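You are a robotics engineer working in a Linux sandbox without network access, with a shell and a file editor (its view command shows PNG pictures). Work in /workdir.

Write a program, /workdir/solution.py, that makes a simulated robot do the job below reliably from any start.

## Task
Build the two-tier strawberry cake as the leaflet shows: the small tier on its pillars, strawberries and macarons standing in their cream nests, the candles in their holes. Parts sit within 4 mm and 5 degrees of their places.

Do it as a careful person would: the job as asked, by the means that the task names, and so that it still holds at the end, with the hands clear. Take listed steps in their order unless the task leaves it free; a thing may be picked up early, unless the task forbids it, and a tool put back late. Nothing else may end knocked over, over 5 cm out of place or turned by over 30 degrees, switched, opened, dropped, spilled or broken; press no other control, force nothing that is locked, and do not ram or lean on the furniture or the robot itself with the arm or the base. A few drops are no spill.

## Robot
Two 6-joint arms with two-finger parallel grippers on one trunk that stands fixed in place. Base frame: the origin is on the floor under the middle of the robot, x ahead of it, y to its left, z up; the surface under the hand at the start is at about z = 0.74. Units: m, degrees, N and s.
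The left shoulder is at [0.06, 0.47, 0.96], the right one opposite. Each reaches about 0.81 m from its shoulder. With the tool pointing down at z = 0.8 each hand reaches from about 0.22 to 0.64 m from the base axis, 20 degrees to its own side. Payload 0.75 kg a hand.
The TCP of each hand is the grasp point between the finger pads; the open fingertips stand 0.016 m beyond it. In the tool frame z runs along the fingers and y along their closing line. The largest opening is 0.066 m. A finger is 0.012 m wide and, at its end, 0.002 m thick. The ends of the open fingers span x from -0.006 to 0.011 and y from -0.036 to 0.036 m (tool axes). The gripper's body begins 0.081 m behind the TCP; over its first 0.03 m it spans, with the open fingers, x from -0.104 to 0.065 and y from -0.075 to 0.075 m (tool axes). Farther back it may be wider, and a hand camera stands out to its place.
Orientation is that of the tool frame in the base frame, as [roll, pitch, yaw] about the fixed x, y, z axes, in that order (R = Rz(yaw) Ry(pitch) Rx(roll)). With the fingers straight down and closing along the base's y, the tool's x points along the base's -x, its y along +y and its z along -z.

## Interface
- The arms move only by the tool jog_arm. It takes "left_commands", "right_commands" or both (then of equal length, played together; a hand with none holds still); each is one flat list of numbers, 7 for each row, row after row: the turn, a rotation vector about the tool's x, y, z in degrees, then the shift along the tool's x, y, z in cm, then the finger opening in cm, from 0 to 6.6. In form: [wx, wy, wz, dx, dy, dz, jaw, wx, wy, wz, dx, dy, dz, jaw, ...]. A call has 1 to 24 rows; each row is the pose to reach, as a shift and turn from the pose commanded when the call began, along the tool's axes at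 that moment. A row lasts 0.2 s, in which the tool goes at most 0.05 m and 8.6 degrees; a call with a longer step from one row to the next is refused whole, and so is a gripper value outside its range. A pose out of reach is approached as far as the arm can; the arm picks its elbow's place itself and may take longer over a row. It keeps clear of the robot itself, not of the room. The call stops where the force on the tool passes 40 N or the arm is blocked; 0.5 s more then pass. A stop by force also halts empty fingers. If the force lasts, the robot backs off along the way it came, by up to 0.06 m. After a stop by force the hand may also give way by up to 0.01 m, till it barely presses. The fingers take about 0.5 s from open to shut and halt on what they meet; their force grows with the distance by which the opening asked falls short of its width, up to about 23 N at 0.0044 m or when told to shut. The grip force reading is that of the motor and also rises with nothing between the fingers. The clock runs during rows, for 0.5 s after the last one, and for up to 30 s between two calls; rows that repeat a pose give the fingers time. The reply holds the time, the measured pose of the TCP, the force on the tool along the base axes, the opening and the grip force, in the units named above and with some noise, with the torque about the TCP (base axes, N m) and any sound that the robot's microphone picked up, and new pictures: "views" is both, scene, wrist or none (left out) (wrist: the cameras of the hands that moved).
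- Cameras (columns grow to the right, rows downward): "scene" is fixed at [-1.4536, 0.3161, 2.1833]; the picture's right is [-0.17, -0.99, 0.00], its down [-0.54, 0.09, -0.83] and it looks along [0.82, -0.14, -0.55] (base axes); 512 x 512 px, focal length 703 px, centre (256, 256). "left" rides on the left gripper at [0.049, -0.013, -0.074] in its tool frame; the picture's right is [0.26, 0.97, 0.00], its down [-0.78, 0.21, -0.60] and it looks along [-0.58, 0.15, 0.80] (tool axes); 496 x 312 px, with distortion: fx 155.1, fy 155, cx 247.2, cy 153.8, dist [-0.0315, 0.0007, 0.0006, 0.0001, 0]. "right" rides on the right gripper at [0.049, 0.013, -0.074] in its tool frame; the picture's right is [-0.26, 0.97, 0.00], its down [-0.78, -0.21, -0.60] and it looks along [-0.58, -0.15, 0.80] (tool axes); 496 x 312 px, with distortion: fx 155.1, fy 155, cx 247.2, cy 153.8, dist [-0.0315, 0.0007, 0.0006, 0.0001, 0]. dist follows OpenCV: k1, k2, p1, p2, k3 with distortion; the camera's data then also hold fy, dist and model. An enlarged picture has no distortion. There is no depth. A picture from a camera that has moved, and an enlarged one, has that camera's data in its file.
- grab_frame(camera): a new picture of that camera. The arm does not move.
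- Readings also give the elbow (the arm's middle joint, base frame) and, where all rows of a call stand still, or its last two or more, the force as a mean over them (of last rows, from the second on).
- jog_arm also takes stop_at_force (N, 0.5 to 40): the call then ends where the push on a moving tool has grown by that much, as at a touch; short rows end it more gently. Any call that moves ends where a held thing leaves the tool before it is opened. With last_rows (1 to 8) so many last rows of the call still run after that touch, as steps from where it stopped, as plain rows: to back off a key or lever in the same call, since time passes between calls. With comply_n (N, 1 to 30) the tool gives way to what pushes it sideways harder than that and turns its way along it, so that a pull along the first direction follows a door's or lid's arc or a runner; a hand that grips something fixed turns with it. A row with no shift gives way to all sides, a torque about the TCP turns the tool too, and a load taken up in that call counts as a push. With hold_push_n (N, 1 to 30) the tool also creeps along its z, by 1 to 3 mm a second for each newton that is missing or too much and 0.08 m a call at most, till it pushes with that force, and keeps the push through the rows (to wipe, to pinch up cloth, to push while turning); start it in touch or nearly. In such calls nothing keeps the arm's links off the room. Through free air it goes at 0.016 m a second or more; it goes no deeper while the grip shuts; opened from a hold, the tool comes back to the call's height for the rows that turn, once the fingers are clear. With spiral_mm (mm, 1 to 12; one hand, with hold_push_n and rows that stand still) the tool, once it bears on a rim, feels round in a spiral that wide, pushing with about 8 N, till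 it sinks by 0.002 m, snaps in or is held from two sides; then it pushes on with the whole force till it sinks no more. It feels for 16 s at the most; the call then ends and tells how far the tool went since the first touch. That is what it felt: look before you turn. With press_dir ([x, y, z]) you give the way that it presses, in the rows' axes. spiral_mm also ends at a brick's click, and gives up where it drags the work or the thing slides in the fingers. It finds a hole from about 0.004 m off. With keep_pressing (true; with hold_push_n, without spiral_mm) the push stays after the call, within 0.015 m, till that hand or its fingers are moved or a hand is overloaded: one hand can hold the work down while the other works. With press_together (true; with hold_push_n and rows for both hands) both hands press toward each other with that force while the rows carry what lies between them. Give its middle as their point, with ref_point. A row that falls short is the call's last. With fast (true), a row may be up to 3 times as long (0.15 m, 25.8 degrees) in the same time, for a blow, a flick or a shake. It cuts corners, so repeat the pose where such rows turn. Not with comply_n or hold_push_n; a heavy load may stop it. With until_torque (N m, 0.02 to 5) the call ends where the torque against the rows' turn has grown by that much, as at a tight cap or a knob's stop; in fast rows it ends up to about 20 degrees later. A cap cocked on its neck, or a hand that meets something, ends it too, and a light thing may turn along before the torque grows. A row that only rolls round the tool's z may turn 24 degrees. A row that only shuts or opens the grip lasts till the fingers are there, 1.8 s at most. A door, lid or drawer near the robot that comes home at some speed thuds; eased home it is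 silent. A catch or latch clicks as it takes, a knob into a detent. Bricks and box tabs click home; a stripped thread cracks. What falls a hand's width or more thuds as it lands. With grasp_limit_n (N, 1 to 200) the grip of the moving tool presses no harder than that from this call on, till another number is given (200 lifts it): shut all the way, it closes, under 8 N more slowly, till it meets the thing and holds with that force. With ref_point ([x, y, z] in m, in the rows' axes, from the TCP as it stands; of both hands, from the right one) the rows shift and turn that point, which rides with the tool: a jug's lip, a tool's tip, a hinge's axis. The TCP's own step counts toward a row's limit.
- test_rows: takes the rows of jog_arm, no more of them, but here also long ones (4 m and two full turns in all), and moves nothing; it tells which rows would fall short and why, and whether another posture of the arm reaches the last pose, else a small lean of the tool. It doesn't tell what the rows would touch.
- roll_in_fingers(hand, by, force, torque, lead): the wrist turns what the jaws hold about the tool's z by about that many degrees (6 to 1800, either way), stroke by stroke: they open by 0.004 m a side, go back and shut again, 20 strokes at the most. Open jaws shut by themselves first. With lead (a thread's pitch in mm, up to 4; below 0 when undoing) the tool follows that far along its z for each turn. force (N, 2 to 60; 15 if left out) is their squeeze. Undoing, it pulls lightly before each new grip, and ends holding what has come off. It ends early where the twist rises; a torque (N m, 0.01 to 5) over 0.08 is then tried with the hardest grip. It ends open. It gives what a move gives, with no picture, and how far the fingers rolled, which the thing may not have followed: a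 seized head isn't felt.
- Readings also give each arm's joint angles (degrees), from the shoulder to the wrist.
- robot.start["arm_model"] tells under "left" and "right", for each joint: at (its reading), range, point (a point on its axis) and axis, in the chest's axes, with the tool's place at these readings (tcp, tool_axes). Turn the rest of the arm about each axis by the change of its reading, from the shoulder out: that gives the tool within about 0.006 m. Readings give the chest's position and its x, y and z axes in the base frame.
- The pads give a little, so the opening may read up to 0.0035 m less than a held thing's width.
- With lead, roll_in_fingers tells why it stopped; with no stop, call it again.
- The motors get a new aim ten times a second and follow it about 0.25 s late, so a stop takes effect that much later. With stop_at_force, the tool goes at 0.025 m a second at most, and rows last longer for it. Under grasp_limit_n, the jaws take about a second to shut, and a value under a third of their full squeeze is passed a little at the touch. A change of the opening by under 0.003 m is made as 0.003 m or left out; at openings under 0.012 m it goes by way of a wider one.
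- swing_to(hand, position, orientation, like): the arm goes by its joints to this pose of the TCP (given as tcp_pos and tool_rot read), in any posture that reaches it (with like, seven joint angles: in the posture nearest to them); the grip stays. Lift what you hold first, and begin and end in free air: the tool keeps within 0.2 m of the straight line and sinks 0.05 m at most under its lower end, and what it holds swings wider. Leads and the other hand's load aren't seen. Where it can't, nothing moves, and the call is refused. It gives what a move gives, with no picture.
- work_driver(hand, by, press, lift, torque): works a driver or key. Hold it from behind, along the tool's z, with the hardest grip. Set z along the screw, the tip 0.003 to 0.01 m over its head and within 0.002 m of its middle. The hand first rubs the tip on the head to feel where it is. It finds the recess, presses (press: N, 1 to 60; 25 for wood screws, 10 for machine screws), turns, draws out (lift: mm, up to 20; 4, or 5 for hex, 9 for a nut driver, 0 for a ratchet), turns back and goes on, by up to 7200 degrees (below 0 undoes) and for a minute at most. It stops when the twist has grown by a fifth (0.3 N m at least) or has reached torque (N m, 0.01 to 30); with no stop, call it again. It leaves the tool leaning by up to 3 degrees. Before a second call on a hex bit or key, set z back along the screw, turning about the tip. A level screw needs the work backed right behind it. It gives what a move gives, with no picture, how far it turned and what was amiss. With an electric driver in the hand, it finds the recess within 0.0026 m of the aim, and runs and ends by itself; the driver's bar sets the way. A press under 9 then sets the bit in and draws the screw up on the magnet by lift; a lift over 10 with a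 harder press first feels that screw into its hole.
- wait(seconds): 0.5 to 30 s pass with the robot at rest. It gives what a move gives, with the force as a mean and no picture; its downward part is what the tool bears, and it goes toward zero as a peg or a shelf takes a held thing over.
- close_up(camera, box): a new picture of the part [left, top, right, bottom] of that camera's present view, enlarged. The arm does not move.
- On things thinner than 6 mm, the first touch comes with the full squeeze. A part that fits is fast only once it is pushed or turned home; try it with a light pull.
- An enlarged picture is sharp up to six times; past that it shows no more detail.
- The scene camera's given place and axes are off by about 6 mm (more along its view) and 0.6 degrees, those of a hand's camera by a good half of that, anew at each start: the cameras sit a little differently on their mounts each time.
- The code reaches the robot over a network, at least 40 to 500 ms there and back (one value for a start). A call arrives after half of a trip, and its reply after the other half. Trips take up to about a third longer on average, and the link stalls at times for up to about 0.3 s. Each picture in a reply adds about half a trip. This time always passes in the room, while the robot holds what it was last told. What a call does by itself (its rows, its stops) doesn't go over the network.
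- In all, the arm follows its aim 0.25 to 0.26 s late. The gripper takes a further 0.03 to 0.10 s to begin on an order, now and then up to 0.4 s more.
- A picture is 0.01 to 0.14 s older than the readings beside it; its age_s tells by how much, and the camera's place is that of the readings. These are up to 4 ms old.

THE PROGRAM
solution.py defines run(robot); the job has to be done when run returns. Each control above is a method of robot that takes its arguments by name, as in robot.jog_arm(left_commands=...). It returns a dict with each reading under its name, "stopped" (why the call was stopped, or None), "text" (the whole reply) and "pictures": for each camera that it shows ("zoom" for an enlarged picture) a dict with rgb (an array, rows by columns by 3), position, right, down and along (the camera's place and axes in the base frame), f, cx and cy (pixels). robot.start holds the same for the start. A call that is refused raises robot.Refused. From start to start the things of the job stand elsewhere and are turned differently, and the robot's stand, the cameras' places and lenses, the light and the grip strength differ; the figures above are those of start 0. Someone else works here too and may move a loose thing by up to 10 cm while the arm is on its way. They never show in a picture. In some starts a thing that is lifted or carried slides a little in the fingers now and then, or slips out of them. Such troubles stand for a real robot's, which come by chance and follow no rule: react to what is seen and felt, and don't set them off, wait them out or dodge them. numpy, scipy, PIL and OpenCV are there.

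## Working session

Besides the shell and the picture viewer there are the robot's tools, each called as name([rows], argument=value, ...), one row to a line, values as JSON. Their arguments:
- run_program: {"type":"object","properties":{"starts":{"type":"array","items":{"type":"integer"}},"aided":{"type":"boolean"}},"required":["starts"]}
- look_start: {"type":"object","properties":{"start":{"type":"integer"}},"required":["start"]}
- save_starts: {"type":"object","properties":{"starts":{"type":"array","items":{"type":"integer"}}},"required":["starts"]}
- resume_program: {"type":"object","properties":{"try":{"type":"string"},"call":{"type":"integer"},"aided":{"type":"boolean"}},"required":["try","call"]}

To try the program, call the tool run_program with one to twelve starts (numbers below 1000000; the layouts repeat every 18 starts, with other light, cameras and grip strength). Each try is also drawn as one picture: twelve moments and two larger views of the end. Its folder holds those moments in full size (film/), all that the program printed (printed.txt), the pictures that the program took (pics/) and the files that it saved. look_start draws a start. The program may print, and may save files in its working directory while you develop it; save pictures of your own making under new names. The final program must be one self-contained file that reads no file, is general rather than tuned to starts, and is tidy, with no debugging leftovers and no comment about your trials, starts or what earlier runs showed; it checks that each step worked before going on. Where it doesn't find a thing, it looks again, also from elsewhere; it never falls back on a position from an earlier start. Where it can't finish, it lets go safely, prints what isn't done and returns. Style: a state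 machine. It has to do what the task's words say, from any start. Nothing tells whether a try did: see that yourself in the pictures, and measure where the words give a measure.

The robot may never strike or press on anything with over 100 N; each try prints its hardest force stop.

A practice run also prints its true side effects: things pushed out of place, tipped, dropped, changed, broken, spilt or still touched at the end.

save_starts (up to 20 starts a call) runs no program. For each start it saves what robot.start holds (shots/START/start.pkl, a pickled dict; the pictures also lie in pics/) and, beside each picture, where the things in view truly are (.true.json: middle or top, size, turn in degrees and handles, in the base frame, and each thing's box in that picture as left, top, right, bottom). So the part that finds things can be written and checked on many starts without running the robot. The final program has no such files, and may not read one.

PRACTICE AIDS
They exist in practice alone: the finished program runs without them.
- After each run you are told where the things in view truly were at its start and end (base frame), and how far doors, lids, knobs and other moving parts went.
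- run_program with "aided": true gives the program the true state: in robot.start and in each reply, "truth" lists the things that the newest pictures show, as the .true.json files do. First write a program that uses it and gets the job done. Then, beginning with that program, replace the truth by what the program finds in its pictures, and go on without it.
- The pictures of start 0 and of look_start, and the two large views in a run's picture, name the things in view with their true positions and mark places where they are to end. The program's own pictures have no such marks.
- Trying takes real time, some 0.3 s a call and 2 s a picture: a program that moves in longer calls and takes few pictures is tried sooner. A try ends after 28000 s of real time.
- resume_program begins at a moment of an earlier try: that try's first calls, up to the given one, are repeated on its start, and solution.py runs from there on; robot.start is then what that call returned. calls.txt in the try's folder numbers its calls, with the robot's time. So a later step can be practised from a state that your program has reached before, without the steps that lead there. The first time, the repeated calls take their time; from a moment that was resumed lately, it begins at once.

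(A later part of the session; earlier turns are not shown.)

```bash
cd /workdir && cat src/80_handling.py
```

```text
# ---------------------------------------------------------------------------
# Taking a part, and setting it into its seat under the eyes of both hands
# ---------------------------------------------------------------------------

SQUEEZE = {STRAWBERRY: 4, MACARON: 4, CANDLE: 6, PILLAR: 9, SMALL_TIER: 7}     # N
EMPTY = 0.003           # shut fingers with less than this between them hold nothing


def come_near(world, move):
    """Bring the open hand before a part, and measure the part once more from there."""
    arm, part, fits = move.arm, move.part, []
    world.travel(arm, move.postures[0], min(move.width + 2 * SPARE, OPEN))
    while len(fits) < 2 and not any(fit.support > 0.7 for fit in fits):
        view = world.masked(world.look(arm, part.middle, part.shape.size + 0.012), part, part.seat and part.seat.tier)
        fits.append(Fit(part.shape, move.part_pose, [view], (2, 2, 1, 0.7, 0.7, 1.5), reach=5, floor=floor_of(part)))
        note('near', fits[-1], move.part_pose)
    fit = max(fits, key=lambda fit: fit.support)
    if fit.support < 0.45 or fit.moved > 0.008:
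        raise Astray(part)
    move.part_pose = fit.pose


def floor_of(part):
    """The height below which a part is hidden in its seat or rack."""
    if part.seat:
        return part.seat.entry[2] + MM
    return TABLE + part.shape.rack.top if part.at_home and part.shape.rack else 0


def close_on(move):
    arm, part, goal = move.arm, move.part, move.part_pose @ move.pick
    back = way_back(goal)
    before = shift(0.028 * back) @ goal
    arm.jaw = move.width + SPARE
    for within in (1.0, 0.7, 0.6):
        arm.glide(before)
        arm.settle(before, -back, PAD, within * MM)
        arm.advance(-back * (arm.miss(goal, PAD) @ -back))
        miss = arm.miss(goal, PAD) @ goal[:3, :3]
        note('take', miss / MM)
        if np.all(np.abs(miss) < np.array([3, 2, 3.5]) * MM):
            break
    arm.set_jaw(0, SQUEEZE[part.shape])
    note('width', arm.width, move.width)
    if not -0.006 < arm.width - move.width < 0.004 or arm.width < EMPTY:
        raise Astray(part)


def withdraw(arm, tool):
    """Open the fingers and take them away from about that pose."""
    arm.load = 0.0
    arm.set_jaw(min(arm.width + SPARE + 0.002, OPEN))
    backward = np.array([way_back(tool), -axis_of(tool), Z])
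    goals = shift(np.vstack([STAND_OFF * backward, STAND_OFF / 2 * backward]) + max(-arm.miss(tool)[2], 0) / 2 * Z) @ tool
    for goal in goals[arm.within_limits(arm.solve(goals), slack=2)][:1]:
        arm.glide(goal)


def grip_of(move):
    """The pose of a part in the hand that has just shut on it."""
    grip = invert(move.arm.tool) @ move.part_pose
    return shift(-Y * place_of(grip @ move.pick)) @ grip


def lift(move):
    arm, part = move.arm, move.part
    rise, arm.held, arm.grip = rise_from(part), part, grip_of(move)
    unseat(part)
    part.at_home = False
    arm.glide(shift((rise + 0.004) * Z) @ arm.tool, speed=0.03)
    check_hold(move)


def check_hold(move):
    if move.arm.width < max(move.width - 0.009, EMPTY):
        raise Trouble(f'the {move.part.shape.name} has slipped in the {move.arm.name} hand')


def measure_grip(world, arm, tool, views, tier):
    """Fit the held part, which may have slid or swung in the plane of the fingers' faces."""
    part = arm.held
    part.pose = tool @ arm.grip
    views = [world.masked(view, part, tier) for view in views]

    def fit_from(slide):
        frame = tool @ nudge(slide)
        return Fit(part.shape, frame @ arm.grip, views, (3, 0.8, 3, 2, 3, 1.2), reach=4, slop=(0.3, 0.1), frame=frame)

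    fit = fit_from(np.zeros(6))
    if fit.support < 0.65:
        x, z, swing = combinations((-6, 0, 6), (-6, 0, 6), (-24, -12, 0, 12, 24))
        other = max((fit_from(slide) for slide in np.column_stack([x, 0 * x, z, 0 * x, swing, 0 * x])),
                    key=lambda fit: fit.support)
        fit = other if other.support > fit.support + 0.1 else fit
    note('grip', fit, part.pose, tool)
    if fit.support < 0.45 or fit.matched[-1] < 10:
        raise Trouble(f'the {part.shape.name} cannot be made out in the {arm.name} hand')
    part.pose, arm.grip = fit.pose, invert(tool) @ fit.pose


def placing(world, arm, seat, near, insist=0.5):
    """The tool pose that puts the part, as it is held now, into a seat, and its cost; best like the pose near."""
    tools = seat.pose @ turn(2, np.arange(0, 360, 1.5)) @ invert(arm.grip)
    costs = insist * norm(as_nudge(invert(near) @ tools)[:, 3:]) + stance_costs(
        world, arm, Thing(seat.shape, seat.pose), tools, np.full(len(tools), arm.width), seat.depth + HOVER, (arm.held,))
    return tools[np.argmin(costs)], costs.min()


def aim_at_seat(world, move, near):
    goal, cost = placing(world, move.arm, move.seat, near)
    if cost == np.inf:
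        raise Trouble(f'the {move.part.shape.name} cannot be set down there as it is held')
    return goal


def divert(world, move):
    """Send a held part to the place on the table, or the free seat like its own, where it is easiest to set down."""
    arm, options = move.arm, []
    nests = [seat for seat in world.seats if seat.shape is move.part.shape and seat.tier is move.seat.tier
             and not seat.part and seat is not move.seat]
    for stage in table_stages(world, move.part) + nests:
        options.append((*placing(world, arm, stage, arm.tool, insist=0.02), stage))
    tool, cost, stage = min(options, key=lambda option: option[1], default=(None, np.inf, None))
    if cost == np.inf:
        raise Trouble(f'there is no place to set the {move.part.shape.name} down')
    move.seat, move.place, move.width = stage, invert(stage.pose) @ tool, arm.width


def bring_over(world, move):
    """Take the held part over its seat; returns the arm's postures there."""
    arm, seat = move.arm, move.seat
    move.goal = aim_at_seat(world, move, seat.pose @ move.place)
    steps = np.array([(seat.depth + HOVER) * Z, 0 * Z, STAND_OFF * way_back(move.goal)])
    postures = arm.solve(shift(steps) @ move.goal)
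    above = arm.solve(shift(steps[0] + 0.015 * Z) @ move.goal)
    world.make_way(arm, postures)
    world.travel(arm, above if arm.within_limits(above) else postures[0])
    check_hold(move)
    arm.held.pose = arm.tool @ arm.grip
    return postures


def post_observer(world, arm, seat, postures):
    """Put the other hand's camera where it sees the seat from the side, across the view of the working hand."""
    other, points = world.other(arm), seat.entry + np.outer([0.008, 0.012 + 0.5 * seat.shape.top], Z)
    own = unit(place_of(arm.forward(postures[0]) @ arm.mount) - points[0])
    hand = body_spheres(arm, postures[:1], arm.width)[0]
    before = unit(place_of(other.tool @ other.mount) - points[0])

    def cost(q, side):
        return (np.abs(side @ own) + np.abs(side[:, 2] - 0.45) + norm(q - other.q) / 500 + awkwardness(q) / 10
                + seat.setbacks * 0.3 * (angle_between(side, before) < 20))

    def allowed(q, sight):
        free = (norm(sight[:, :14, None] - hand[:, :3]) - hand[:, 3]).min((1, 2)) > 0.004
        return free & world.apart(other, q, postures)

    world.post(other, points, (0.16, 0.3), cost, lowest=12, ignore=(arm.held, seat.tier), allowed=allowed)


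def line_up(world, move):
    """Bring the part's foot over the seat, measuring anew after each move."""
    arm, seat, part = move.arm, move.seat, move.part
    for attempt in range(7):
        part.pose = arm.tool @ arm.grip
        views = [anchored_view(world, camera, seat, part) for camera in (arm, world.other(arm))]
        tool = views[0].camera @ invert(arm.mount)
        measure_grip(world, arm, tool, views, seat.tier)
        error = arm.tool @ invert(tool)
        move.goal = error @ aim_at_seat(world, move, invert(error) @ move.goal)
        foot = apply(invert(move.goal) @ error, [seat.entry - seat.depth * Z])[0]
        miss = arm.miss(move.goal, foot)
        lean = angle_between(axis_of(part.pose), axis_of(seat.pose))
        note('line', miss / MM, lean)
        if norm(miss[:2]) < (0.8 + 0.15 * attempt) * MM and lean < 1.5 + 0.3 * attempt and arm.is_primed(-Z):
            return
        hover = shift((seat.depth + 0.008) * Z) @ move.goal
        if norm(miss[:2]) > 0.003 or abs(miss[2] + seat.depth + 0.008) > 0.004:
            arm.glide(hover)
        arm.settle(hover, point=foot, within=0.6 * MM)
        check_hold(move)
    raise Trouble(f'the {part.shape.name} could not be lined up with its seat')


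def lower(move):
    """Sink the part, in short steps while it enters, so that it never presses hard on a rim."""
    arm, seat, short = move.arm, move.seat, 0
    for _ in range(12):
        left = -arm.miss(move.goal)[2]
        inside = seat.depth - left
        if left < 0.0012 or short > 0.004 and inside > 0.003:
            return
        if short > 0.004:
            raise Trouble(f'the {seat.shape.name} does not go into its seat')
        step = min(left + 0.0007, max(-inside, 0) + (0.016 if inside > 0.008 else 0.0055))
        short = max(short, 0) + arm.advance(-step * Z)
        note('lower', step / MM, short / MM, arm.miss(move.goal) / MM)


def set_on_table(move):
    move.arm.glide(shift(0.012 * Z) @ move.goal)
    move.arm.glide(shift(0.001 * Z) @ move.goal, speed=0.02)


def let_go(move):
    arm, part, seat = move.arm, move.part, move.seat
    part.pose, arm.held = seat.pose, None
    part.measured = bool(seat.tier)
    if seat.tier:
        part.seat, seat.part = seat, part
    withdraw(arm, move.goal)


def raise_clear(world, arm):
    """Lift what a hand holds out of whatever it is in."""
    if world.clearance(body_spheres(arm, arm.q), ignore=(arm.held,)) < 0.006:
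        arm.glide(shift(0.025 * Z) @ arm.tool, speed=0.03)


def back_off(world, arm):
    """Take an empty hand away from whatever it is at."""
    if arm.jaw == 0 or world.clearance(body_spheres(arm, arm.q)) < 0.012:
        withdraw(arm, arm.tool)


def put_down(world, arm):
    """Lower what a hand still holds onto a free spot of the table, however it is held, and let go."""
    if arm.held:
        spots = [place_of(stage.pose) for stage in table_stages(world, arm.held)]
        foot = apply(arm.tool @ arm.grip, arm.held.shape.skin)[:, 2].min()
        tools = shift(np.reshape(spots, (-1, 3)) - [*place_of(arm.tool)[:2], foot - 0.005]) @ arm.tool
        q = arm.solve(shift(0.04 * Z) @ tools)
        for posture, tool in zip(q[arm.within_limits(q)][:1], tools[arm.within_limits(q)]):
            world.travel(arm, posture)
            arm.glide(tool)
        arm.held = None
```

```bash
cd /workdir && cat src/65_looking.py src/55_world.py
```

```text
# ---------------------------------------------------------------------------
# Looking round the table and over the cake
# ---------------------------------------------------------------------------

PARTS = STRAWBERRY, MACARON, CANDLE, PILLAR
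BENCH = np.array([[0.2, -0.56, 0.745], [0.8, 0.56, 0.81]])
SURVEY = [(0.33, 0.05, 60), (0.62, 0.08, 120), (0.7, 0.25, 170), (0.68, 0.48, 200), (0.45, 0.5, 250), (0.45, 0.28, 0),
          (0.3, 0.35, 300), (0.55, 0.35, 110)]      # x, y and the bearing of the camera, for the left arm


class Astray(Trouble):
    """A thing is not where it was believed to be."""

    def __init__(self, thing):
        super().__init__(f'the {thing.shape.name} is not where it was')
        self.thing = thing


def nearest_arm(world, point):
    """The nearest arm whose hand is free."""
    return min(world.arms, key=lambda arm: (arm.held is not None, norm(point - arm.shoulder)))


def wide_views(world, arm, target, direction):
    world.travel(world.other(arm), PARK)
    world.post(arm, target, (0.3, 0.38), lambda q, side: norm(side - direction) + norm(q - PARK) / 400, lowest=35,
               ignore=world.things)
    return [arm.look((0, 0, 260, 164)), arm.look((236, 0, 496, 164))]


def survey(world, veer):
    """Pictures of the whole table, from bearings turned by veer. Finds the small tier and what stands in the way."""
    views = []
    for arm in world.arms[::-1]:
        for x, y, bearing in SURVEY:
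            mirror = np.array([1, arm.side, 1])
            views += wide_views(world, arm, mirror * [x, y, TABLE], mirror * unit(circle(1, bearing + veer)[0] + 1.5 * Z))
    if world.small_tier is None:
        world.small_tier = Thing(SMALL_TIER, find_small_tier(world, views))
        world.things.append(world.small_tier)
    if not world.boards:
        world.boards = find_boards(views, world.cake)
        world.things += world.boards
    inner = (np.abs(GRID[:, :, 0, 0] - 0.44) < 0.2) & (np.abs(GRID[:, :, 0, 1]) < 0.43)
    for attempt in range(5):
        filled = carve_clutter(views, world.things[len(ROBOT_BODY):])
        for tier in (world.cake, world.small_tier):
            filled &= norm((GRID - tier.middle)[..., :2]) > tier.shape.radius + 0.015
        labels, count = ndimage.label(filled.any(2) & inner)
        if count == 0 or attempt == 4:
            break
        spot = GRID[:, :, 0][labels == 1 + attempt % count].mean(0)
        views += wide_views(world, nearest_arm(world, spot), spot, unit(circle(1, 180 + 100 * attempt)[0] + 2 * Z))
    world.set_clutter(filled)
    note('views', views)
    return views


def add_part(world, part):
    """Note a part that was found, with the rack or the seat that it stands in."""
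    note('found', part)
    world.things.append(part)
    part.measured = part.at_home and bool(part.shape.rack)
    if part.measured and all(norm((rack.middle - part.middle)[:2]) > 0.015 for rack in world.racks):
        world.racks.append(Thing(part.shape.rack, shift([*part.middle[:2], TABLE])))
        world.things.append(world.racks[-1])
    for seat in world.seats:
        if seat.shape is part.shape and not seat.part and Thing(seat.shape, seat.pose).distance(part.middle) < 0:
            part.seat, seat.part = seat, part if seat.fits(part.pose) else None


def lookouts(world, arm, target, radius, count, ignore=(), lowest=20):
    """Takes a camera to one side of a place after another, as unlike each other as the arm can manage."""
    points, sides = target + np.vstack([0 * Z, np.clip(radius - 0.04, 0, 0.08) * circle(4)]), [Z]

    def cost(q, side):
        apart = np.minimum(angle_between(side[:, None], np.array(sides)).min(1), 60)
        return norm(q - arm.q) / 400 + np.abs(side[:, 2] - 0.55) / 2 - apart / 40

    world.travel(world.other(arm), PARK)
    for _ in range(count):
        world.post(arm, points, (0.13 + radius, 0.2 + radius), cost, lowest, ignore)
        sides.append(unit(place_of(arm.tool @ arm.mount) - target))
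        yield arm


def close_views(world, target, radius, count, ignore=(), lowest=20):
    arm = nearest_arm(world, target)
    return [world.look(arm, target, radius) for _ in lookouts(world, arm, target, radius, count, ignore, lowest)]


def seek_parts(world, shapes, near, span):
    """Look for missing parts within span of a point; returns the ones found."""
    if span < 0.05:
        views = close_views(world, near, span + shapes[0].size, 3, ignore=world.racks)
    else:
        views = close_views(world, near, span + 0.02, 4, ignore=world.things, lowest=42)
    tops = [place_of(tier.pose)[2] for tier in (world.cake, world.small_tier) if tier.distance(near) < span]
    low, high = np.append(near[:2] - span, TABLE + 0.004), np.append(near[:2] + span, max([TABLE + 0.025, *tops]) + 0.045)
    note('views', views)
    found = []
    for shape in shapes:
        for part in find_parts(world, shape, views, low, high, 1 if span < 0.05 else world.missing(shape)):
            add_part(world, part)
            found.append(part)
    return found


def anchor(world, arm, tier, point):
    """The correction of a hand's pose that makes its camera see a tier, about a point, where it is known to be."""
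    for _ in range(2):
        view = world.masked(world.look(arm, (point + place_of(tier.pose)) / 2, 0.075), tier)
        fit = Fit(tier.shape, tier.pose, [view], (2, 2, 1.5, 0.4, 0.4, 0.6), reach=4, slop=(0.05, 0.02), frame=tier.pose)
        note('anchor ' + arm.name, fit, tier.pose)
        if fit.shown.sum() < 25:
            return np.eye(4)
        if fit.support > 0.45:
            return tier.pose @ invert(fit.pose)
    raise Astray(tier)


def anchored_view(world, arm, seat, thing):
    """A picture of a thing in or over a seat, with the camera's pose as seen from the seat's tier."""
    view = world.look(arm, thing.middle, thing.shape.size + 0.014)
    view.camera = anchor(world, arm, seat.tier, seat.entry) @ view.camera
    return view


def locate_cake(world):
    """Measure the large tier anew; returns how far it is from where it was believed to be."""
    cake, before = world.cake, place_of(world.cake.pose)
    for arm in lookouts(world, nearest_arm(world, before), before, 0.13, 4, ignore=world.things, lowest=60):
        view = world.look(arm, before, 0.14)
        fit = fit_cake(world.masked(view, cake), cake.pose)
        if not fit:
            yaws = heading(cake.pose[:3, 0]) + np.arange(-44, 45, 4)
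            guess = spot_cake(world.look(arm, before, 0.24), before, 0.12, yaws)
            with world.supposing(cake, guess):
                fit = fit_cake(world.masked(world.look(arm, place_of(guess), 0.14), cake), guess)
        if fit:
            note('cake', fit, cake.pose)
            world.move(cake, shift([*place_of(fit.pose)[:2], before[2]]) @ turn(2, heading(fit.pose[:3, 0])))
            return place_of(cake.pose) - before
    raise Trouble('the large tier cannot be made out')


def locate_small_tier(world):
    """Measure the small tier on the table anew: where it is believed to be, or farther and farther round there."""
    tier = world.small_tier
    guess, views = shift([*tier.middle[:2], TABLE - SMALL_TIER.foot]) @ turn(2, heading(tier.pose[:3, 0])), []
    for radius, count in ((0.1, 2), (0.18, 3), (0.2, 3)):
        views += close_views(world, place_of(guess), radius, count, ignore=world.things, lowest=50)
        fit = fit_small_tier(guess, views)
        note('small', fit, guess)
        if fit.support > 0.65 and norm(place_of(fit.pose) - place_of(guess)) < 0.03:
            unseat(tier)
            tier.pose = fit.pose
            return
        if len(views) > 2:
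            guess = find_small_tier(world, views)
    raise Trouble('the small tier cannot be made out')


def fit_in_seat(world, part, views):
    seat = part.seat
    views = [world.masked(view, part, seat.tier) for view in views]
    if part is world.small_tier:
        return Fit(part.shape, part.pose, views, (4, 4, 6, 2, 2, 3), reach=8, slop=(0.3, 0.1))
    return Fit(part.shape, seat.pose, views, (4, 4, 4, 6, 6, 6), reach=5, floor=seat.entry[2] + MM, slop=(0.3, 0.1))


def check_seat(world, part, views):
    """Judge a part in its seat by some views; in doubt, by more from other sides. Returns whether it sits well."""
    seat, fit = part.seat, views and fit_in_seat(world, part, views)
    note('seat', fit, seat.pose)
    if not (fit and fit.support > 0.55 and seat.fits(fit.pose)):
        arm = nearest_arm(world, part.middle)
        sides = lookouts(world, arm, part.middle + 0.01 * Z, part.shape.size, 3, ignore=(part, seat.tier), lowest=25)
        fit = fit_in_seat(world, part, [anchored_view(world, arm, seat, part) for _ in sides])
        note('seat again', fit, seat.pose)
    if fit.support < 0.5:
        raise Astray(part)
    seat.part = part if seat.fits(fit.pose) else None
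    if part is world.small_tier or not seat.part:
        world.move(part, fit.pose)
    return bool(seat.part)


def inspect_cake(world):
    """Look the cake over from all sides and judge every part on it."""
    cake, views = world.cake, []
    tiers = [tier for tier in (cake, world.small_tier) if tier is cake or tier.seat]
    for arm in world.arms:
        for _ in lookouts(world, arm, place_of(cake.pose) + 0.03 * Z, 0.11, 2, ignore=world.things, lowest=30):
            for tier in tiers:
                view = world.look(arm, place_of(tier.pose) + 0.02 * Z, tier.shape.radius)
                view.camera = anchor(world, arm, tier, place_of(tier.pose)) @ view.camera
                views.append((tier, view))
    for part in world.stack(cake)[1:]:
        if part.shape is not PILLAR or len(tiers) == 1:
            check_seat(world, part, best_views([view for tier, view in views if tier is part.seat.tier], part.shape, part.pose))
# ---------------------------------------------------------------------------
# What is known of the table, and how to move and look without touching it
# ---------------------------------------------------------------------------

GRID_CELL = 0.01
GRID = np.stack(np.meshgrid(np.arange(0.1, 0.95, GRID_CELL), np.arange(-0.75, 0.755, GRID_CELL),
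                            TABLE + np.arange(0, 0.3, GRID_CELL), indexing='ij'), -1)
TALLEST = 0.16          # space that has not been seen counts as filled to this height
FAR = 0.05              # greater clearances are all alike
SEATED = {PILLAR: (3.2, 4), STRAWBERRY: (3.0, 9), MACARON: (3.0, 6), SMALL_TIER: (3.8, 3), CANDLE: (3.0, 5)}   # mm, degrees


class Thing:
    def __init__(self, shape, pose, at_home=False):
        self.shape, self.pose, self.at_home = shape, pose, at_home
        self.seat = None
        self.measured = False                   # its pose is sure enough for a grip

    def rides_on(self, tier):
        return bool(self.seat and self.seat.tier) and (self.seat.tier is tier or self.seat.tier.rides_on(tier))

    @property
    def middle(self):
        return apply(self.pose, [self.shape.middle])[0]

    def distance(self, points):
        return self.shape.distance((points - place_of(self.pose)) @ self.pose[:3, :3])


class Seat:
    """A place for a part: on a tier, or on the table on the way there. depth: how far the part sinks into it."""

    def __init__(self, shape, tier, local, depth):
        self.shape, self.tier, self.local, self.depth = shape, tier, local, depth
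        self.part = None                        # the part that sits in it as it should
        self.setbacks = 0

    @property
    def pose(self):
        return self.tier.pose @ self.local if self.tier else self.local

    @property
    def entry(self):
        """Where the part's lowest point enters."""
        skin = apply(self.pose, self.shape.skin)
        return np.append(skin.mean(0)[:2], skin[:, 2].min() + self.depth)

    def fits(self, T):
        """Whether a part at that pose sits as it should."""
        off, lean = SEATED[self.shape]
        miss = (apply(T, [self.shape.middle]) - apply(self.pose, [self.shape.middle]))[0]
        return norm(miss) < off * MM and 90 - abs(90 - angle_between(axis_of(T), axis_of(self.pose))) < lean


def unseat(part):
    if part.seat and part.seat.part is part:
        part.seat.part = None
    part.seat = None


def body_spheres(arm, q, opening=None):
    """Spheres [..., n, 4] that fill the forearm, the hand and what it holds; with an opening, the empty hand."""
    frames, own = arm.links(q), np.vstack([FINGERS, HAND])
    if opening is None:
        opening = max(arm.width, arm.jaw) if arm.held else arm.jaw
        if arm.held:
            own = np.vstack([own, as_spheres(apply(arm.grip, arm.held.shape.skin), MM)])
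    spread = np.outer(np.sign(own[:, 1]) * (np.arange(len(own)) < len(FINGERS)), Y)
    hand = apply(frames[-1], own[:, :3] + np.multiply.outer(opening, spread) / 2)
    centres = np.concatenate([apply(frames[2], np.outer(np.linspace(0, 0.26, 7), Z)), hand], -2)
    radii = np.broadcast_to(np.append(np.full(7, 0.04), own[:, 3]), centres.shape[:-1])
    return np.concatenate([centres, radii[..., None]], -1)


class World:
    def __init__(self, robot):
        self.arms = Arm(robot, 'left'), Arm(robot, 'right')
        self.things = [Thing(block, np.eye(4)) for block in ROBOT_BODY]
        self.cake = self.small_tier = None
        self.cake_origin = None                 # where the large tier stood before the robot moved it
        self.racks, self.boards, self.seats = [], [], []
        self.phantoms = []                      # places where a closer look did not find the part that was thought to be there
        self.random = np.random.default_rng(0)
        self.set_clutter(GRID[..., 2] < TABLE + TALLEST)

    def other(self, arm):
        return self.arms[arm is self.arms[0]]

    def ground(self, point):
        """The height of the table or of the board under a point."""
        return TABLE + BOARD_HEIGHT * any(board.distance(np.append(point[:2], TABLE + 0.004)) < 0 for board in self.boards)

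    def parts(self, shape):
        return [thing for thing in self.things if thing.shape is shape]

    def missing(self, shape):
        return shape.count - len(self.parts(shape))

    def forget(self, part):
        self.things.remove(part)
        unseat(part)

    def stack(self, tier):
        return [tier] + [thing for thing in self.things if thing.rides_on(tier)]

    def move(self, tier, pose):
        """Note a tier's new pose; what stands on it has moved along."""
        change = pose @ invert(tier.pose)
        for thing in self.stack(tier)[1:]:
            thing.pose = change @ thing.pose
        tier.pose = pose

    @contextmanager
    def supposing(self, tier, pose):
        before = {thing: thing.pose for thing in self.stack(tier)}
        self.move(tier, pose)
        try:
            yield
        finally:
            for thing in before:
                thing.pose = before[thing]

    def look(self, arm, target, radius):
        """A picture of a place, with the other hand masked."""
        view, other = arm.look_at(target, radius), self.other(arm)
        body = HAND[:, None, :3] + HAND[:, None, 3:] * np.vstack([np.eye(3), -np.eye(3)])
        for points in (*finger_points(other.width), body.reshape(-1, 3)):
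            view.hide(apply(other.tool, points))
        return view

    def masked(self, view, subject, on=None):
        """A copy of a view with the things masked that may hide a subject or be taken for it, but for the tier it is on."""
        view, eye = copy.copy(view), place_of(view.camera)
        depth = norm(subject.middle - eye) + (0 if isinstance(subject.shape, Part) else subject.shape.radius)
        for thing in self.things:
            movable = isinstance(thing.shape, Part) or thing is self.small_tier
            hides = norm(thing.middle - eye) < depth or thing.shape is subject.shape
            if movable and hides and thing is not subject and thing is not on:
                view.hide(apply(thing.pose, thing.shape.skin))
        return view

    def set_clutter(self, filled):
        self.clutter = (ndimage.distance_transform_edt(~filled) - ndimage.distance_transform_edt(filled)) * GRID_CELL

    def clutter_clearance(self, spheres):
        cells = np.moveaxis(spheres[..., :3] - GRID[0, 0, 0], -1, 0) / GRID_CELL
        return (ndimage.map_coordinates(self.clutter, cells, order=1, mode='nearest') - spheres[..., 3]).min(-1)

    def clearance(self, spheres, ignore=()):
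        """From the table and the known things."""
        points, radii = spheres[..., :3], spheres[..., 3]
        gaps = np.minimum(points[..., 2] - TABLE - radii, FAR)
        for thing in self.things:
            if thing not in ignore and all(arm.held is not thing for arm in self.arms):
                near = norm(points - thing.middle) - radii < thing.shape.size + FAR
                gaps[near] = np.minimum(gaps[near], thing.distance(points[near]) - radii[near])
        return gaps.min(-1)

    def room(self, arm, q, opening=None):
        """An arm's clearances [4, ...]: from known things, clutter, the other arm, and what may have been moved."""
        spheres, other = body_spheres(arm, q, opening), self.other(arm)
        return np.array([self.clearance(spheres), self.clutter_clearance(spheres),
                         spheres_apart(spheres, body_spheres(other, other.q)) - 0.03,
                         (spheres[..., 2] - spheres[..., 3]).min(-1) - TABLE - 0.045])

    def apart(self, arm, q, postures):
        """Which of an arm's postures q leave room for the other arm in all of its postures."""
        spheres = body_spheres(self.other(arm), np.array(postures)).reshape(-1, 4)
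        return spheres_apart(body_spheres(arm, q), spheres) > 0.055

    def make_way(self, arm, postures):
        other = self.other(arm)
        if not self.apart(other, other.q, postures):
            self.travel(other, PARK)

    def travel(self, arm, goal, jaw=None):
        """Go to joint angles through free air. The fingers close before they set out, and open once they are there."""
        arm.jaw = min(arm.jaw, jaw or OPEN)
        if not arm.aim_known:
            arm.renew_aim()
        if np.abs(goal - arm.q).max() > 1.5:
            for q in self.route(arm, arm.q, goal)[1:]:
                arm.swing(q)
        if jaw and abs(jaw - arm.width) > 0.003:
            arm.set_jaw(jaw)

    def route(self, arm, start, goal):
        """Straight in joint space, or by way of higher postures where something is in between."""
        def raised(q, by):
            return np.clip(q + by * np.array([0, -1, 0.3, 0, 0.7, 0]), JOINT_LOW + 3, JOINT_HIGH - 3)

        routes = [[start, goal]]
        for by in (10, 22, 40):
            routes += [[start, raised((start + goal) / 2, by), goal], [start, raised(start, by), raised(goal, by), goal]]
        routes += [[start, raised(start, 25), PARK, raised(goal, 25), goal], [start, PARK, goal]]
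        routes += [[start, raised((start + goal) / 2 + self.random.normal(0, 25, 6), 20), goal] for _ in range(20)]
        ends = self.room(arm, np.array([start, goal]))
        best = (-np.inf, None)
        for route in routes:
            way = np.vstack([np.linspace(a, b, int(np.abs(b - a).max() / 2.5) + 3) for a, b in zip(route, route[1:])])
            run = np.append(0, np.cumsum(norm(np.diff(place_of(arm.forward(way)), axis=0))))
            wanted = np.minimum(np.minimum(ends[:, :1] + 0.15 * run, ends[:, 1:] + 0.15 * (run[-1] - run)), 0.028)
            room = self.room(arm, way)
            touches = np.any(room[:2].min(1) < np.minimum(ends[:2].min(1) - 0.002, 0.008))
            spare = ((room - wanted).min(1) * [1, 1, 1, 0.4]).min() - touches
            best = max(best, (spare, route), key=lambda option: option[0])
            if spare > -0.003:
                break
        if best[0] < -0.02:
            raise Trouble(f'no free way for the {arm.name} arm')
        return best[1]

    def post(self, arm, points, distances, cost, lowest=20, ignore=(), allowed=None):
        """Take the camera to where it sees some points past its open fingers, at the least cost(q, direction)."""
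        def spread(low, high):
            return self.random.uniform(low, high, 9000)

        points = np.atleast_2d(points)
        target = points.mean(0)
        towards = turn(2, spread(0, 360)) @ turn(1, np.degrees(np.arccos(spread(np.sin(np.radians(lowest)), 1))))
        cameras = (shift(target) @ towards @ shift(np.outer(spread(*distances), Z)) @ turn(0, 180)
                   @ turn(2, spread(0, 360)) @ turn(1, spread(-28, 28)) @ turn(0, -spread(17, 31)))
        q = arm.solve(cameras @ invert(arm.mount))
        window = View({'rgb': np.zeros((300, 450, 3)), 'f': 150, 'cx': 225, 'cy': 150}, arm, OPEN)
        in_view = window.shows(apply(window.camera @ invert(cameras), points)).all(1)
        q, eyes = (a[arm.within_limits(q, slack=-4) & in_view] for a in (q, place_of(cameras)))
        order = np.argsort(cost(q, unit(eyes - target)))
        for batch in np.array_split(order, len(order) // 40 + 1):
            rays = unit(eyes[batch, None] - points)[:, :, None] * np.linspace(0.02, 0.15, 14)[:, None]
            sight = (points[:, None] + rays).reshape(len(batch), -1, 3)
            good = ((self.room(arm, q[batch], OPEN).min(0) > 0.02)
                    & (self.clearance(as_spheres(sight), ignore) > 0.004))
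            if allowed:
                good &= allowed(q[batch], sight)
            if good.any():
                return self.travel(arm, q[batch[np.argmax(good)]], OPEN)
        raise Trouble(f'the {arm.name} camera has no place to look from')


def spheres_apart(these, those):
    these, those = these[..., these.reshape(-1, *these.shape[-2:])[0, :, 3] > 0.009, :], those[those[:, 3] > 0.009]
    return (norm(these[..., None, :3] - those[:, :3]) - these[..., None, 3] - those[:, 3]).min((-1, -2))
```

```bash
cd /workdir && cat src/30_vision.py src/40_shapes.py
```

```text
# ---------------------------------------------------------------------------
# Pictures, colours, and fitting known shapes to the edges in pictures
# ---------------------------------------------------------------------------

STEP = np.array([1, 2, 3, 3, 2, 0, -2, -3, -3, -2, -1]) / 11     # filters along a line, in half pixels
BESIDE = np.array([1, 0, 1, 0, 1] + [0] * 10)


def ramp(x, low, high):
    return np.clip((x - low) / (high - low), 0, 1)


class Tones:
    """Colours (1 = the white of the cream) and how much they look like each material, from 0 to 1."""

    def __init__(self, rgb):
        total = rgb.sum(-1) + 0.05
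        self.red, self.blue = (rgb[..., 0] - rgb[..., 1]) / total, (rgb[..., 2] - rgb[..., 1]) / total
        self.light = total / 3

    def icing(self):
        return ramp(self.red + self.blue, 0, 0.13) * ramp(self.red, 0.32, 0.2) * ramp(self.light, 0.2, 0.4)

    def cream(self):
        return ramp(self.red + self.blue, 0.13, 0) * ramp(self.light, 0.2, 0.4)

    def hole(self):
        return ramp(self.light, 1.1, 0.2)

    def board(self):
        return ramp(self.red + self.blue, -0.03, -0.25)

    def berry(self):
        green = self.light * (1 - self.red - self.blue)
        return ramp(self.red + self.blue / 2, 0.08, 0.22) * ramp(green, 0.75, 0.45) * ramp(self.light, 0.04, 0.12)

    def macaron(self):
        return ramp(-self.red - self.blue / 3, -0.01, 0.09) * ramp(self.blue, -0.3, -0.22) * ramp(self.light, 0.1, 0.25)

    def white(self):
        return ramp(np.hypot(self.red, self.blue), 0.09, 0.02) * ramp(self.light, 0.3, 0.55)

    def wood(self):
        return (ramp(np.abs(self.red + 0.8 * self.blue), 0.05, 0.02) * ramp(np.abs(self.blue + 0.085), 0.07, 0.045)
                * ramp(self.light, 0.17, 0.27))

    def candle(self):
        return ramp(self.blue - self.red, 0.03, 0.17) * ramp(self.light, 0.3, 0.5)


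class View:
    """A picture without distortion, the true pose of its camera, and the part that nothing hides."""

    def __init__(self, picture, arm, opening=None):
        self.arm, self.read_q = arm, arm.read_q
        self.camera = arm.tool @ arm.mount
        self.f, self.centre = picture['f'], np.array([picture['cx'], picture['cy']])
        self.rgb = cv2.GaussianBlur(picture['rgb'].astype(np.float32), (0, 0), 0.7) / arm.white.astype(np.float32)
        self.clear = np.zeros(self.rgb.shape[:2], np.uint8)
        self.clear[2:-2, 2:-2] = 1
        for finger in finger_points(opening or arm.width):
            self.hide(apply(arm.tool, finger))

    def project(self, points, camera=None):
        """Pixels of points [..., 3], and their depths."""
        camera = self.camera if camera is None else camera
        seen = (points - place_of(camera)) @ camera[:3, :3]
        depth = seen[..., 2]
        return self.centre + self.f * seen[..., :2] / np.maximum(depth, 1e-4)[..., None], depth

    def cover(self, points, margin=2):
        """The pixels that the hull of some points covers."""
        mask = np.zeros_like(self.clear)
        pixels, depth = self.project(points)
        if np.sum(depth > 0.004) > 2:
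            hull = cv2.convexHull(np.clip(pixels[depth > 0.004], -2e4, 2e4).astype(np.int32))
            cv2.fillConvexPoly(mask, hull, 1)
            cv2.polylines(mask, [hull], True, 1, int(2 * margin) + 1)
        return mask > 0

    def hide(self, points, margin=1.2 * MM):
        distance = max(np.median(norm(points - place_of(self.camera))), 0.09)
        self.clear = self.clear * ~self.cover(points, 2 + margin * self.f / distance)

    def sample(self, image, pixels):
        flat = np.clip(np.nan_to_num(pixels.reshape(-1, 2)) - 0.5, -9, 9999).astype(np.float32)
        grid = np.pad(flat, ((0, -len(flat) % 512 + 512), (0, 0))).reshape(-1, 512, 2)
        values = cv2.remap(image, grid, None, cv2.INTER_LINEAR).reshape((-1,) + image.shape[2:])
        return values[:len(flat)].reshape(pixels.shape[:-1] + image.shape[2:])

    def read(self, material, points):
        """How much the points look like a material, and which of them are in plain view."""
        return self.read_image(material(Tones(self.rgb)), points)

    def read_image(self, image, points):
        pixels, depth = self.project(points)
        return self.sample(np.float32(image), pixels), (self.sample(self.clear, pixels) > 0) & (depth > 0.02)

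    def shows(self, points):
        return self.read_image(self.clear, points)[1]


def vote(views, material, points, least=2):
    """How much the points look like a material, as a mean over the views that show them."""
    total, count = np.zeros((2,) + points.shape[:-1], np.float32)
    for view in views:
        likeness, shown = view.read(material, points)
        total += likeness * shown
        count += shown
    return total / np.maximum(count, least)


def edge_equations(view, shape, frame, local, reach, floor):
    """Seek a shape's outline within reach of where its pose, local to a frame, puts it.

    Returns, for each edge found, its offset in mm and how a nudge of the frame changes that offset,
    and the number of outline points in plain view.
    """
    T = frame @ local
    camera = invert(T) @ view.camera
    points, normals, kinds = shape.outline(place_of(camera))
    pixels, depth = view.project(points, camera)
    shown = (depth > 0.02) & (view.sample(view.clear, pixels) > 0) & (apply(T, points)[:, 2] > floor)
    points, normals, kinds, pixels, depth = (a[shown] for a in (points, normals, kinds, pixels, depth))
    if len(points) < 6:
        return np.zeros(0), np.zeros((0, 6)), len(points)
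    slant = (normals @ camera[:3, :3])[:, :2]
    gain = view.f * MM / depth / norm(slant)                    # pixels for a mm along the normal
    span = int(np.clip(reach * np.median(gain), 2, 70))
    steps = np.arange(-span - 3, span + 3.01, 0.5)
    line = pixels[:, None] + steps[:, None] * unit(slant)[:, None]
    colours = view.sample(view.rgb, line)
    profile = np.choose(kinds[:, None], [material(Tones(colours)) for material in shape.materials])
    if shape.shaded:
        inside, outside = (ndimage.correlate1d(profile, side / 3) for side in (BESIDE, BESIDE[::-1]))
        drop = norm(ndimage.correlate1d(colours, STEP, axis=1)) / (colours.mean(-1) + 0.35)
        strength = np.sqrt(np.minimum(drop, 0.6)) * (0.15 + inside) * (1.15 - 0.85 * outside) * (drop > 0.07) / 1.1
    else:
        strength = drop = ndimage.correlate1d(profile, STEP)
    strength = strength * (drop == ndimage.maximum_filter1d(drop, 3)) * (np.abs(steps) <= span)
    strength *= ndimage.minimum_filter1d(view.sample(view.clear, line), 7)
    peaks = strength * (1 - 0.4 * np.abs(steps) / span)
    best = np.clip(np.argmax(peaks, 1), 1, len(steps) - 2)
    before, peak, after = (drop[np.arange(len(best)), best + k] for k in (-1, 0, 1))
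    found = strength[np.arange(len(best)), best] > (0.1 if shape.shaded else 0.2)
    offsets = (steps[best] + 0.25 * (before - after) / np.minimum(before - 2 * peak + after, -1e-6)) / gain
    points, normals = apply(local, points), normals @ local[:3, :3].T
    slopes = np.hstack([normals, np.cross(points, normals) / MM * np.pi / 180])
    return offsets[found], slopes[found], len(points)


class Fit:
    """The pose of a shape that best explains the edges in some views.

    freedom: how far (mm, degrees) the pose may be from the guess, along and about the axes of a frame;
    if none is given, they are the base's axes, drawn through the shape's middle.
    Each view may be off by a little by itself (slop), and may show the shape a little too thick or too thin.
    """

    def __init__(self, shape, guess, views, freedom, reach=5.0, floor=0.0, slop=(0.6, 0.2), frame=None):
        frame = shift(apply(guess, [shape.middle])[0]) if frame is None else frame
        local = invert(frame) @ guess
        grains = [norm(place_of(view.camera) - place_of(frame)) / view.f / MM for view in views]   # mm a pixel
        stiffness = np.concatenate([freedom] + [[*np.repeat(slop, 3), 0.12 + 0.2 * grain] for grain in grains]) ** -2.0
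        x = np.zeros(len(stiffness))
        own = x[6:].reshape(-1, 7)
        self.shown, self.matched = np.zeros((2, len(views)))
        for reach in np.geomspace(reach, min(reach, 0.9), 6):
            edges = [edge_equations(view, shape, frame @ nudge(off[:6]), local, reach, floor)
                     for view, off in zip(views, own)]
            step = np.zeros(len(x))
            for _ in range(4):
                H, g = np.diag(stiffness), -stiffness * x
                for k, (offsets, slopes, self.shown[k]) in enumerate(edges):
                    J = np.zeros((len(slopes), len(x)))
                    J[:, :6] = J[:, 7 * k + 6:7 * k + 12] = slopes
                    J[:, 7 * k + 12] = 1
                    left, noise = offsets - own[k, 6] - J @ step, 0.12 + 0.3 * grains[k]
                    weights = min(1, 30 / max(len(left), 1)) / (noise ** 2 * (1 + (left / (noise + reach / 5)) ** 2))
                    H, g = H + J.T * weights @ J, g + J.T * weights @ (offsets - own[k, 6])
                    self.matched[k] = np.sum(np.abs(left) < 2.5 * noise)
                step = np.linalg.solve(H, g)
            x += step
            frame = frame @ nudge(step[:6])
        self.pose, self.moved = frame @ local, norm(x[:3]) * MM
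        self.covariance = np.linalg.inv(H)[:6, :6]
        self.support = self.matched.sum() / max(self.shown.sum(), 10)
# ---------------------------------------------------------------------------
# The shapes of the hand and of the cake's parts (written in mm)
# ---------------------------------------------------------------------------

TABLE = 0.74
CAKE_HEIGHT, CAKE_RADIUS, BOARD_RADIUS = 0.076, 0.1089, 0.13
NEST_HEIGHT, BOARD_HEIGHT = 0.007, 0.008
HOLES = turn(2, 45 + 90 * np.arange(4)) @ shift(0.04293 * X)
ROUND_NESTS = turn(2, 45 + 90 * np.arange(4)) @ shift(0.085 * X)
SQUARE_NESTS = turn(2, 90 * np.arange(4)) @ shift(0.088 * X)
CANDLE_HOLES = turn(2, 90 + 72 * np.arange(5)) @ shift(0.042 * X)
FINGER = np.array([  # z, x from, x to, y from, y to (from the gripping face)
    [16, -1, 9, 0, 2], [-2, -8, 12, 0, 10], [-20, -15, 16, 3, 18.5], [-35, -22, 23, 3, 23], [-50, -30, 30, 3, 23],
    [-72, -22, 22, 0, 23]]) * MM


def finger_points(opening, count=23):
    """Points along the four long edges of each finger, in the tool frame."""
    z = np.linspace(FINGER[-1, 0], FINGER[0, 0], count)
    x0, x1, y0, y1 = (np.interp(z, FINGER[::-1, 0], FINGER[::-1, k]) for k in range(1, 5))
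    edges = np.vstack([np.stack([x, y + opening / 2, z], 1) for x in (x0, x1) for y in (y0, y1)])
    return edges, edges * [1, -1, 1]


def tube_outline(centres, tangents, radius, eye):
    normals = unit(np.cross(tangents, centres - eye))
    return np.vstack([centres + radius * normals, centres - radius * normals]), np.vstack([normals, -normals])


def rim_outline(centre, radius, count, eye, far_side=False):
    outward = circle(count, 3)
    points = centre + radius * outward
    normals = unit(np.cross(np.cross(Z, outward), points - eye))
    normals *= np.sign(np.sum(normals * outward, 1))[:, None]
    keep = (np.sum((eye - points) * outward, 1) < -0.005) | (not far_side)
    return points[keep], normals[keep]


def round_nest_outline(centre, eye):
    return tube_outline(centre + 3.5 * MM * Z + 17.96 * MM * circle(24), np.cross(Z, circle(24)), 3.33 * MM, eye)


def join_outlines(*groups):
    pieces = [(*piece, np.full(len(piece[0]), kind)) for kind, group in enumerate(groups) for piece in group]
    return [np.concatenate(column) for column in zip(*pieces)]


class Solid:
    """A body turned about z, made of convex pieces. Each is a list of (radius, z) from its foot up."""
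    cell, border = 0.5 * MM, 0.04
    shaded = False          # its colour fades toward its outline, so any sharp change of colour counts as an edge

    def __init__(self, *pieces, materials=()):
        self.pieces, self.materials = [np.array(piece) * MM for piece in pieces], materials
        profile = np.vstack(self.pieces)
        self.radius, self.foot, self.top = profile[:, 0].max(), profile[:, 1].min(), profile[:, 1].max()
        self.middle = (self.foot + self.top) / 2 * Z
        self.size = np.hypot(self.radius, (self.top - self.foot) / 2)
        self.corner = np.array([0, self.foot - self.border])
        r, z = np.meshgrid(np.arange(0, self.radius + self.border, self.cell),
                           np.arange(self.corner[1], self.top + self.border, self.cell), indexing='ij')
        inside = r <= self.radius_at(z)
        self.field = (ndimage.distance_transform_edt(~inside) - ndimage.distance_transform_edt(inside)) * self.cell
        self.rings = [np.vstack([r * circle(48) + z * Z for r, z in piece]) for piece in self.pieces]
        levels = np.linspace(self.foot, self.top, int((self.top - self.foot) / 0.007) + 2)
        self.skin = np.vstack([self.radius_at(z) * circle(8) + z * Z for z in levels])

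    def radius_at(self, z):
        return np.max([np.interp(z, piece[:, 1], piece[:, 0], -1, -1) for piece in self.pieces], 0)

    def distance(self, points):
        cells = (np.stack([norm(points[..., :2]), points[..., 2]], -1) - self.corner) / self.cell
        near = np.clip(np.round(cells), 0, np.array(self.field.shape) - 1).astype(int)
        return self.field[near[..., 0], near[..., 1]] + np.maximum(norm(cells - near) - 1, 0) * self.cell

    def outline(self, eye):
        """Points of the silhouette, the normals of the planes that touch it there, and their materials."""
        gaze = frame_along(self.middle - eye)[:3, :3]
        hulls = []
        for rings in self.rings[:len(self.materials)]:
            seen = (rings - eye) @ gaze
            corners = rings[cv2.convexHull(np.float32(seen[:, :2] / seen[:, 2:]), returnPoints=False)[:, 0]]
            corners = np.vstack([corners, corners[0]])
            hulls.append((corners, unit(np.cross(corners[1:] - eye, corners[:-1] - eye))))
        groups = []
        for corners, normals in hulls:
            along = np.append(0, np.cumsum(norm(np.diff(unit(corners - eye), axis=0)))) * norm(self.middle - eye)
            index = np.interp(np.arange(0, along[-1], 1.5 * MM), along, np.arange(len(corners)))
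            first = index.astype(int)
            points = corners[first] + (index - first)[:, None] * (corners[first + 1] - corners[first])
            free = np.all([((points - eye) @ sides.T).max(1) > -0.05 * MM for _, sides in hulls], 0)
            groups.append([(points[free], normals[first][free])])
        return join_outlines(*groups)


class Block:
    def __init__(self, low, high):
        self.middle, self.half = np.add(low, high) / 2 * MM, np.subtract(high, low) / 2 * MM
        self.size = norm(self.half)
        self.skin = self.middle + self.half * np.stack(combinations(*[(-1, 1)] * 3), 1)

    def distance(self, points):
        beyond = np.abs(points - self.middle) - self.half
        return norm(np.maximum(beyond, 0)) + np.minimum(beyond.max(-1), 0)

    def spheres(self, radius):
        """Centres and radii of spheres that stand in for the block."""
        spans = np.maximum(self.half - 0.85 * radius * MM, 0)
        lines = [np.linspace(-span, span, int(np.ceil(2 * span / (1.3 * radius * MM))) + 1) for span in spans]
        return as_spheres(self.middle + np.stack(combinations(*lines), 1), radius * MM)


class LargeTier(Solid):
    """Its origin is the middle of its top; x points at a square nest."""
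    name, rim = 'large tier', BOARD_RADIUS * circle(60)

    def __init__(self):
        super().__init__([(130, -76), (130, -66)], [(117, -66), (117, -56)], [(110, -56), (110, 0)],
                         materials=(Tones.cream, Tones.hole, Tones.icing))

    def distance(self, points):
        radius, angle = norm(points[..., :2]), np.radians((heading(points) + 22.5) % 45 - 22.5)
        beside_nest = np.hypot(radius * np.cos(angle) - 0.0865, radius * np.sin(angle)) - 0.023
        nests = np.hypot(np.maximum(beside_nest, 0), np.maximum(np.abs(points[..., 2]) - NEST_HEIGHT, 0))
        return np.minimum(super().distance(points), nests)

    def outline(self, eye):
        cream = [round_nest_outline(centre, eye) for centre in place_of(ROUND_NESTS)]
        spread = np.linspace(-0.65, 0.65, 6)[:, None]
        for nest in SQUARE_NESTS:
            for out, along in ((13.27 * X, 15.06 * Y), (15.06 * Y, 13.27 * X)):
                for sign in (1, -1):
                    centres = apply(nest, (sign * out + spread * along + 3.5 * Z) * MM)
                    cream.append(tube_outline(centres, nest[:3, :3] @ along, 3.2 * MM, eye))
        holes = [rim_outline(centre - 1.3 * MM * Z, 7.31 * MM, 24, eye) for centre in place_of(HOLES)]
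        return join_outlines(cream, holes, [rim_outline(-0.5 * MM * Z, CAKE_RADIUS, 120, eye, far_side=True)])


class SmallTier(Solid):
    """Its origin is the middle of its top; x points at a handle and y at a candle's hole."""
    name, rack, turns = 'small tier', None, turn(2, [0])
    handles = [Block((78.5, -14, -51), (84, 14, -24)), Block((-84, -14, -51), (-78.5, 14, -24)),
               Block((-84, -14, -51), (84, 14, -48))]

    def __init__(self):
        super().__init__([(54.5, -42), (54.5, 0)], [(67, -51), (67, -48)], [(61, -48), (61, -42)], [(55, -61), (55, -51)],
                         [(21.5, 0), (21.5, 7)], materials=(Tones.icing, Tones.cream, Tones.hole, Tones.white))
        self.size = 0.09
        self.skin = np.vstack([self.skin] + [handle.skin for handle in self.handles])
        self.rim = np.vstack([self.radius * circle(32), self.handles[2].skin, 0.084 * circle(2)])

    def distance(self, points):
        return np.min([super().distance(points)] + [handle.distance(points) for handle in self.handles], 0)

    def outline(self, eye):
        holes = [rim_outline(centre - 1.6 * MM * Z, 3.0 * MM, 12, eye) for centre in place_of(CANDLE_HOLES)]
        plate, normals = rim_outline(-51 * MM * Z, self.radius, 70, eye)
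        near = (plate[:, :2] @ eye[:2] > self.radius ** 2) & (np.abs(plate[:, 1]) > 0.028)
        return join_outlines([rim_outline(-0.5 * MM * Z, 54 * MM, 70, eye, far_side=True)],
                             [round_nest_outline(np.zeros(3), eye)], holes, [(plate[near], normals[near])])


class Part(Solid):
    """A small part. At the start it may stand in a rack: home is then its origin's height and its axis' tilt."""
    shaded = True
    turns = turn(2, np.arange(0, 360, 7.5))     # the turns that leave it as it was

    def __init__(self, name, pieces, materials, count, home, tilts, rack=None, flips=False):
        super().__init__(*pieces, materials=materials)
        self.name, self.count, self.home, self.tilt = name, count, TABLE + home[0] * MM, home[1]
        self.flips = flips                      # it is the same either way up
        self.rack = rack and Solid([(rack[0], 0), (rack[0], rack[1])])
        rests = np.concatenate([turn(2, np.arange(0, 360, 60 if tilt else 360)) @ turn(1, tilt) for tilt in tilts])
        rests = rests @ shift(-self.middle)     # the ways in which it can stand or lie on the table
        self.rests = shift(-np.outer(apply(rests, np.vstack(self.rings))[..., 2].min(1), Z)) @ rests


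LARGE_TIER, SMALL_TIER = LargeTier(), SmallTier()
STRAWBERRY = Part('strawberry', [[(12.2, 1), (14.6, 5), (15.7, 9), (16, 13), (15.3, 17), (14, 21), (12.3, 25), (10.2, 29),
                                  (7.5, 33), (5, 36), (1.8, 38.3)], [(11, 0), (11, 1)]], [Tones.berry], 5,
                  home=(0, 0), tilts=(0, 115))
PILLAR = Part('pillar', [[(7, 0), (7, 104)]], [Tones.white], 4, home=(6, 0), tilts=(90,), rack=(36, 24), flips=True)
MACARON = Part('macaron', [[(3, -10), (10, -9.5), (16, -8.2), (17.7, -6), (18, -4.4), (18, 4.4), (17.7, 6), (16, 8.2),
                            (10, 9.5), (3, 10)]], [Tones.macaron], 4, home=(24, 90), tilts=(0,), rack=(38, 12), flips=True)
CANDLE = Part('candle', [[(3.8, 9), (3.8, 58), (1, 63)], [(7, 0), (7, 9)], [(2.5, -16), (2.5, 0)]],
              [Tones.candle, Tones.white], 5, home=(24, 0), tilts=(93,), rack=(32, 24))
ROBOT_BODY = [Block((-400, -620, 0), (175, 620, 835)), Block((-100, 380, 800), (170, 560, 1020)),
              Block((-100, -560, 800), (170, -380, 1020))]
HAND = np.vstack([Block((-25, -75, -97), (25, 75, -72)).spheres(15), Block((25, -22, -105), (65, 22, -72)).spheres(16),
                  Block((-108, -25, -135), (20, 25, -95)).spheres(24), Block((-28, -28, -225), (28, 28, -130)).spheres(34)])


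def finger_spheres():
    rows = []
    for z in np.array([15, 12, 9, 5, 0, -6, -13, -21, -30, -41, -53, -64]) * MM:
        x0, x1, y0, y1 = (np.interp(z, FINGER[::-1, 0], FINGER[::-1, k]) for k in range(1, 5))
        radius = (y1 - y0) / 2
        rows += [(x, side * (y0 + radius), z, radius) for x in np.linspace(x0 + radius, x1 - radius, 3) for side in (1, -1)]
    return np.array(rows)


FINGERS = finger_spheres()
```

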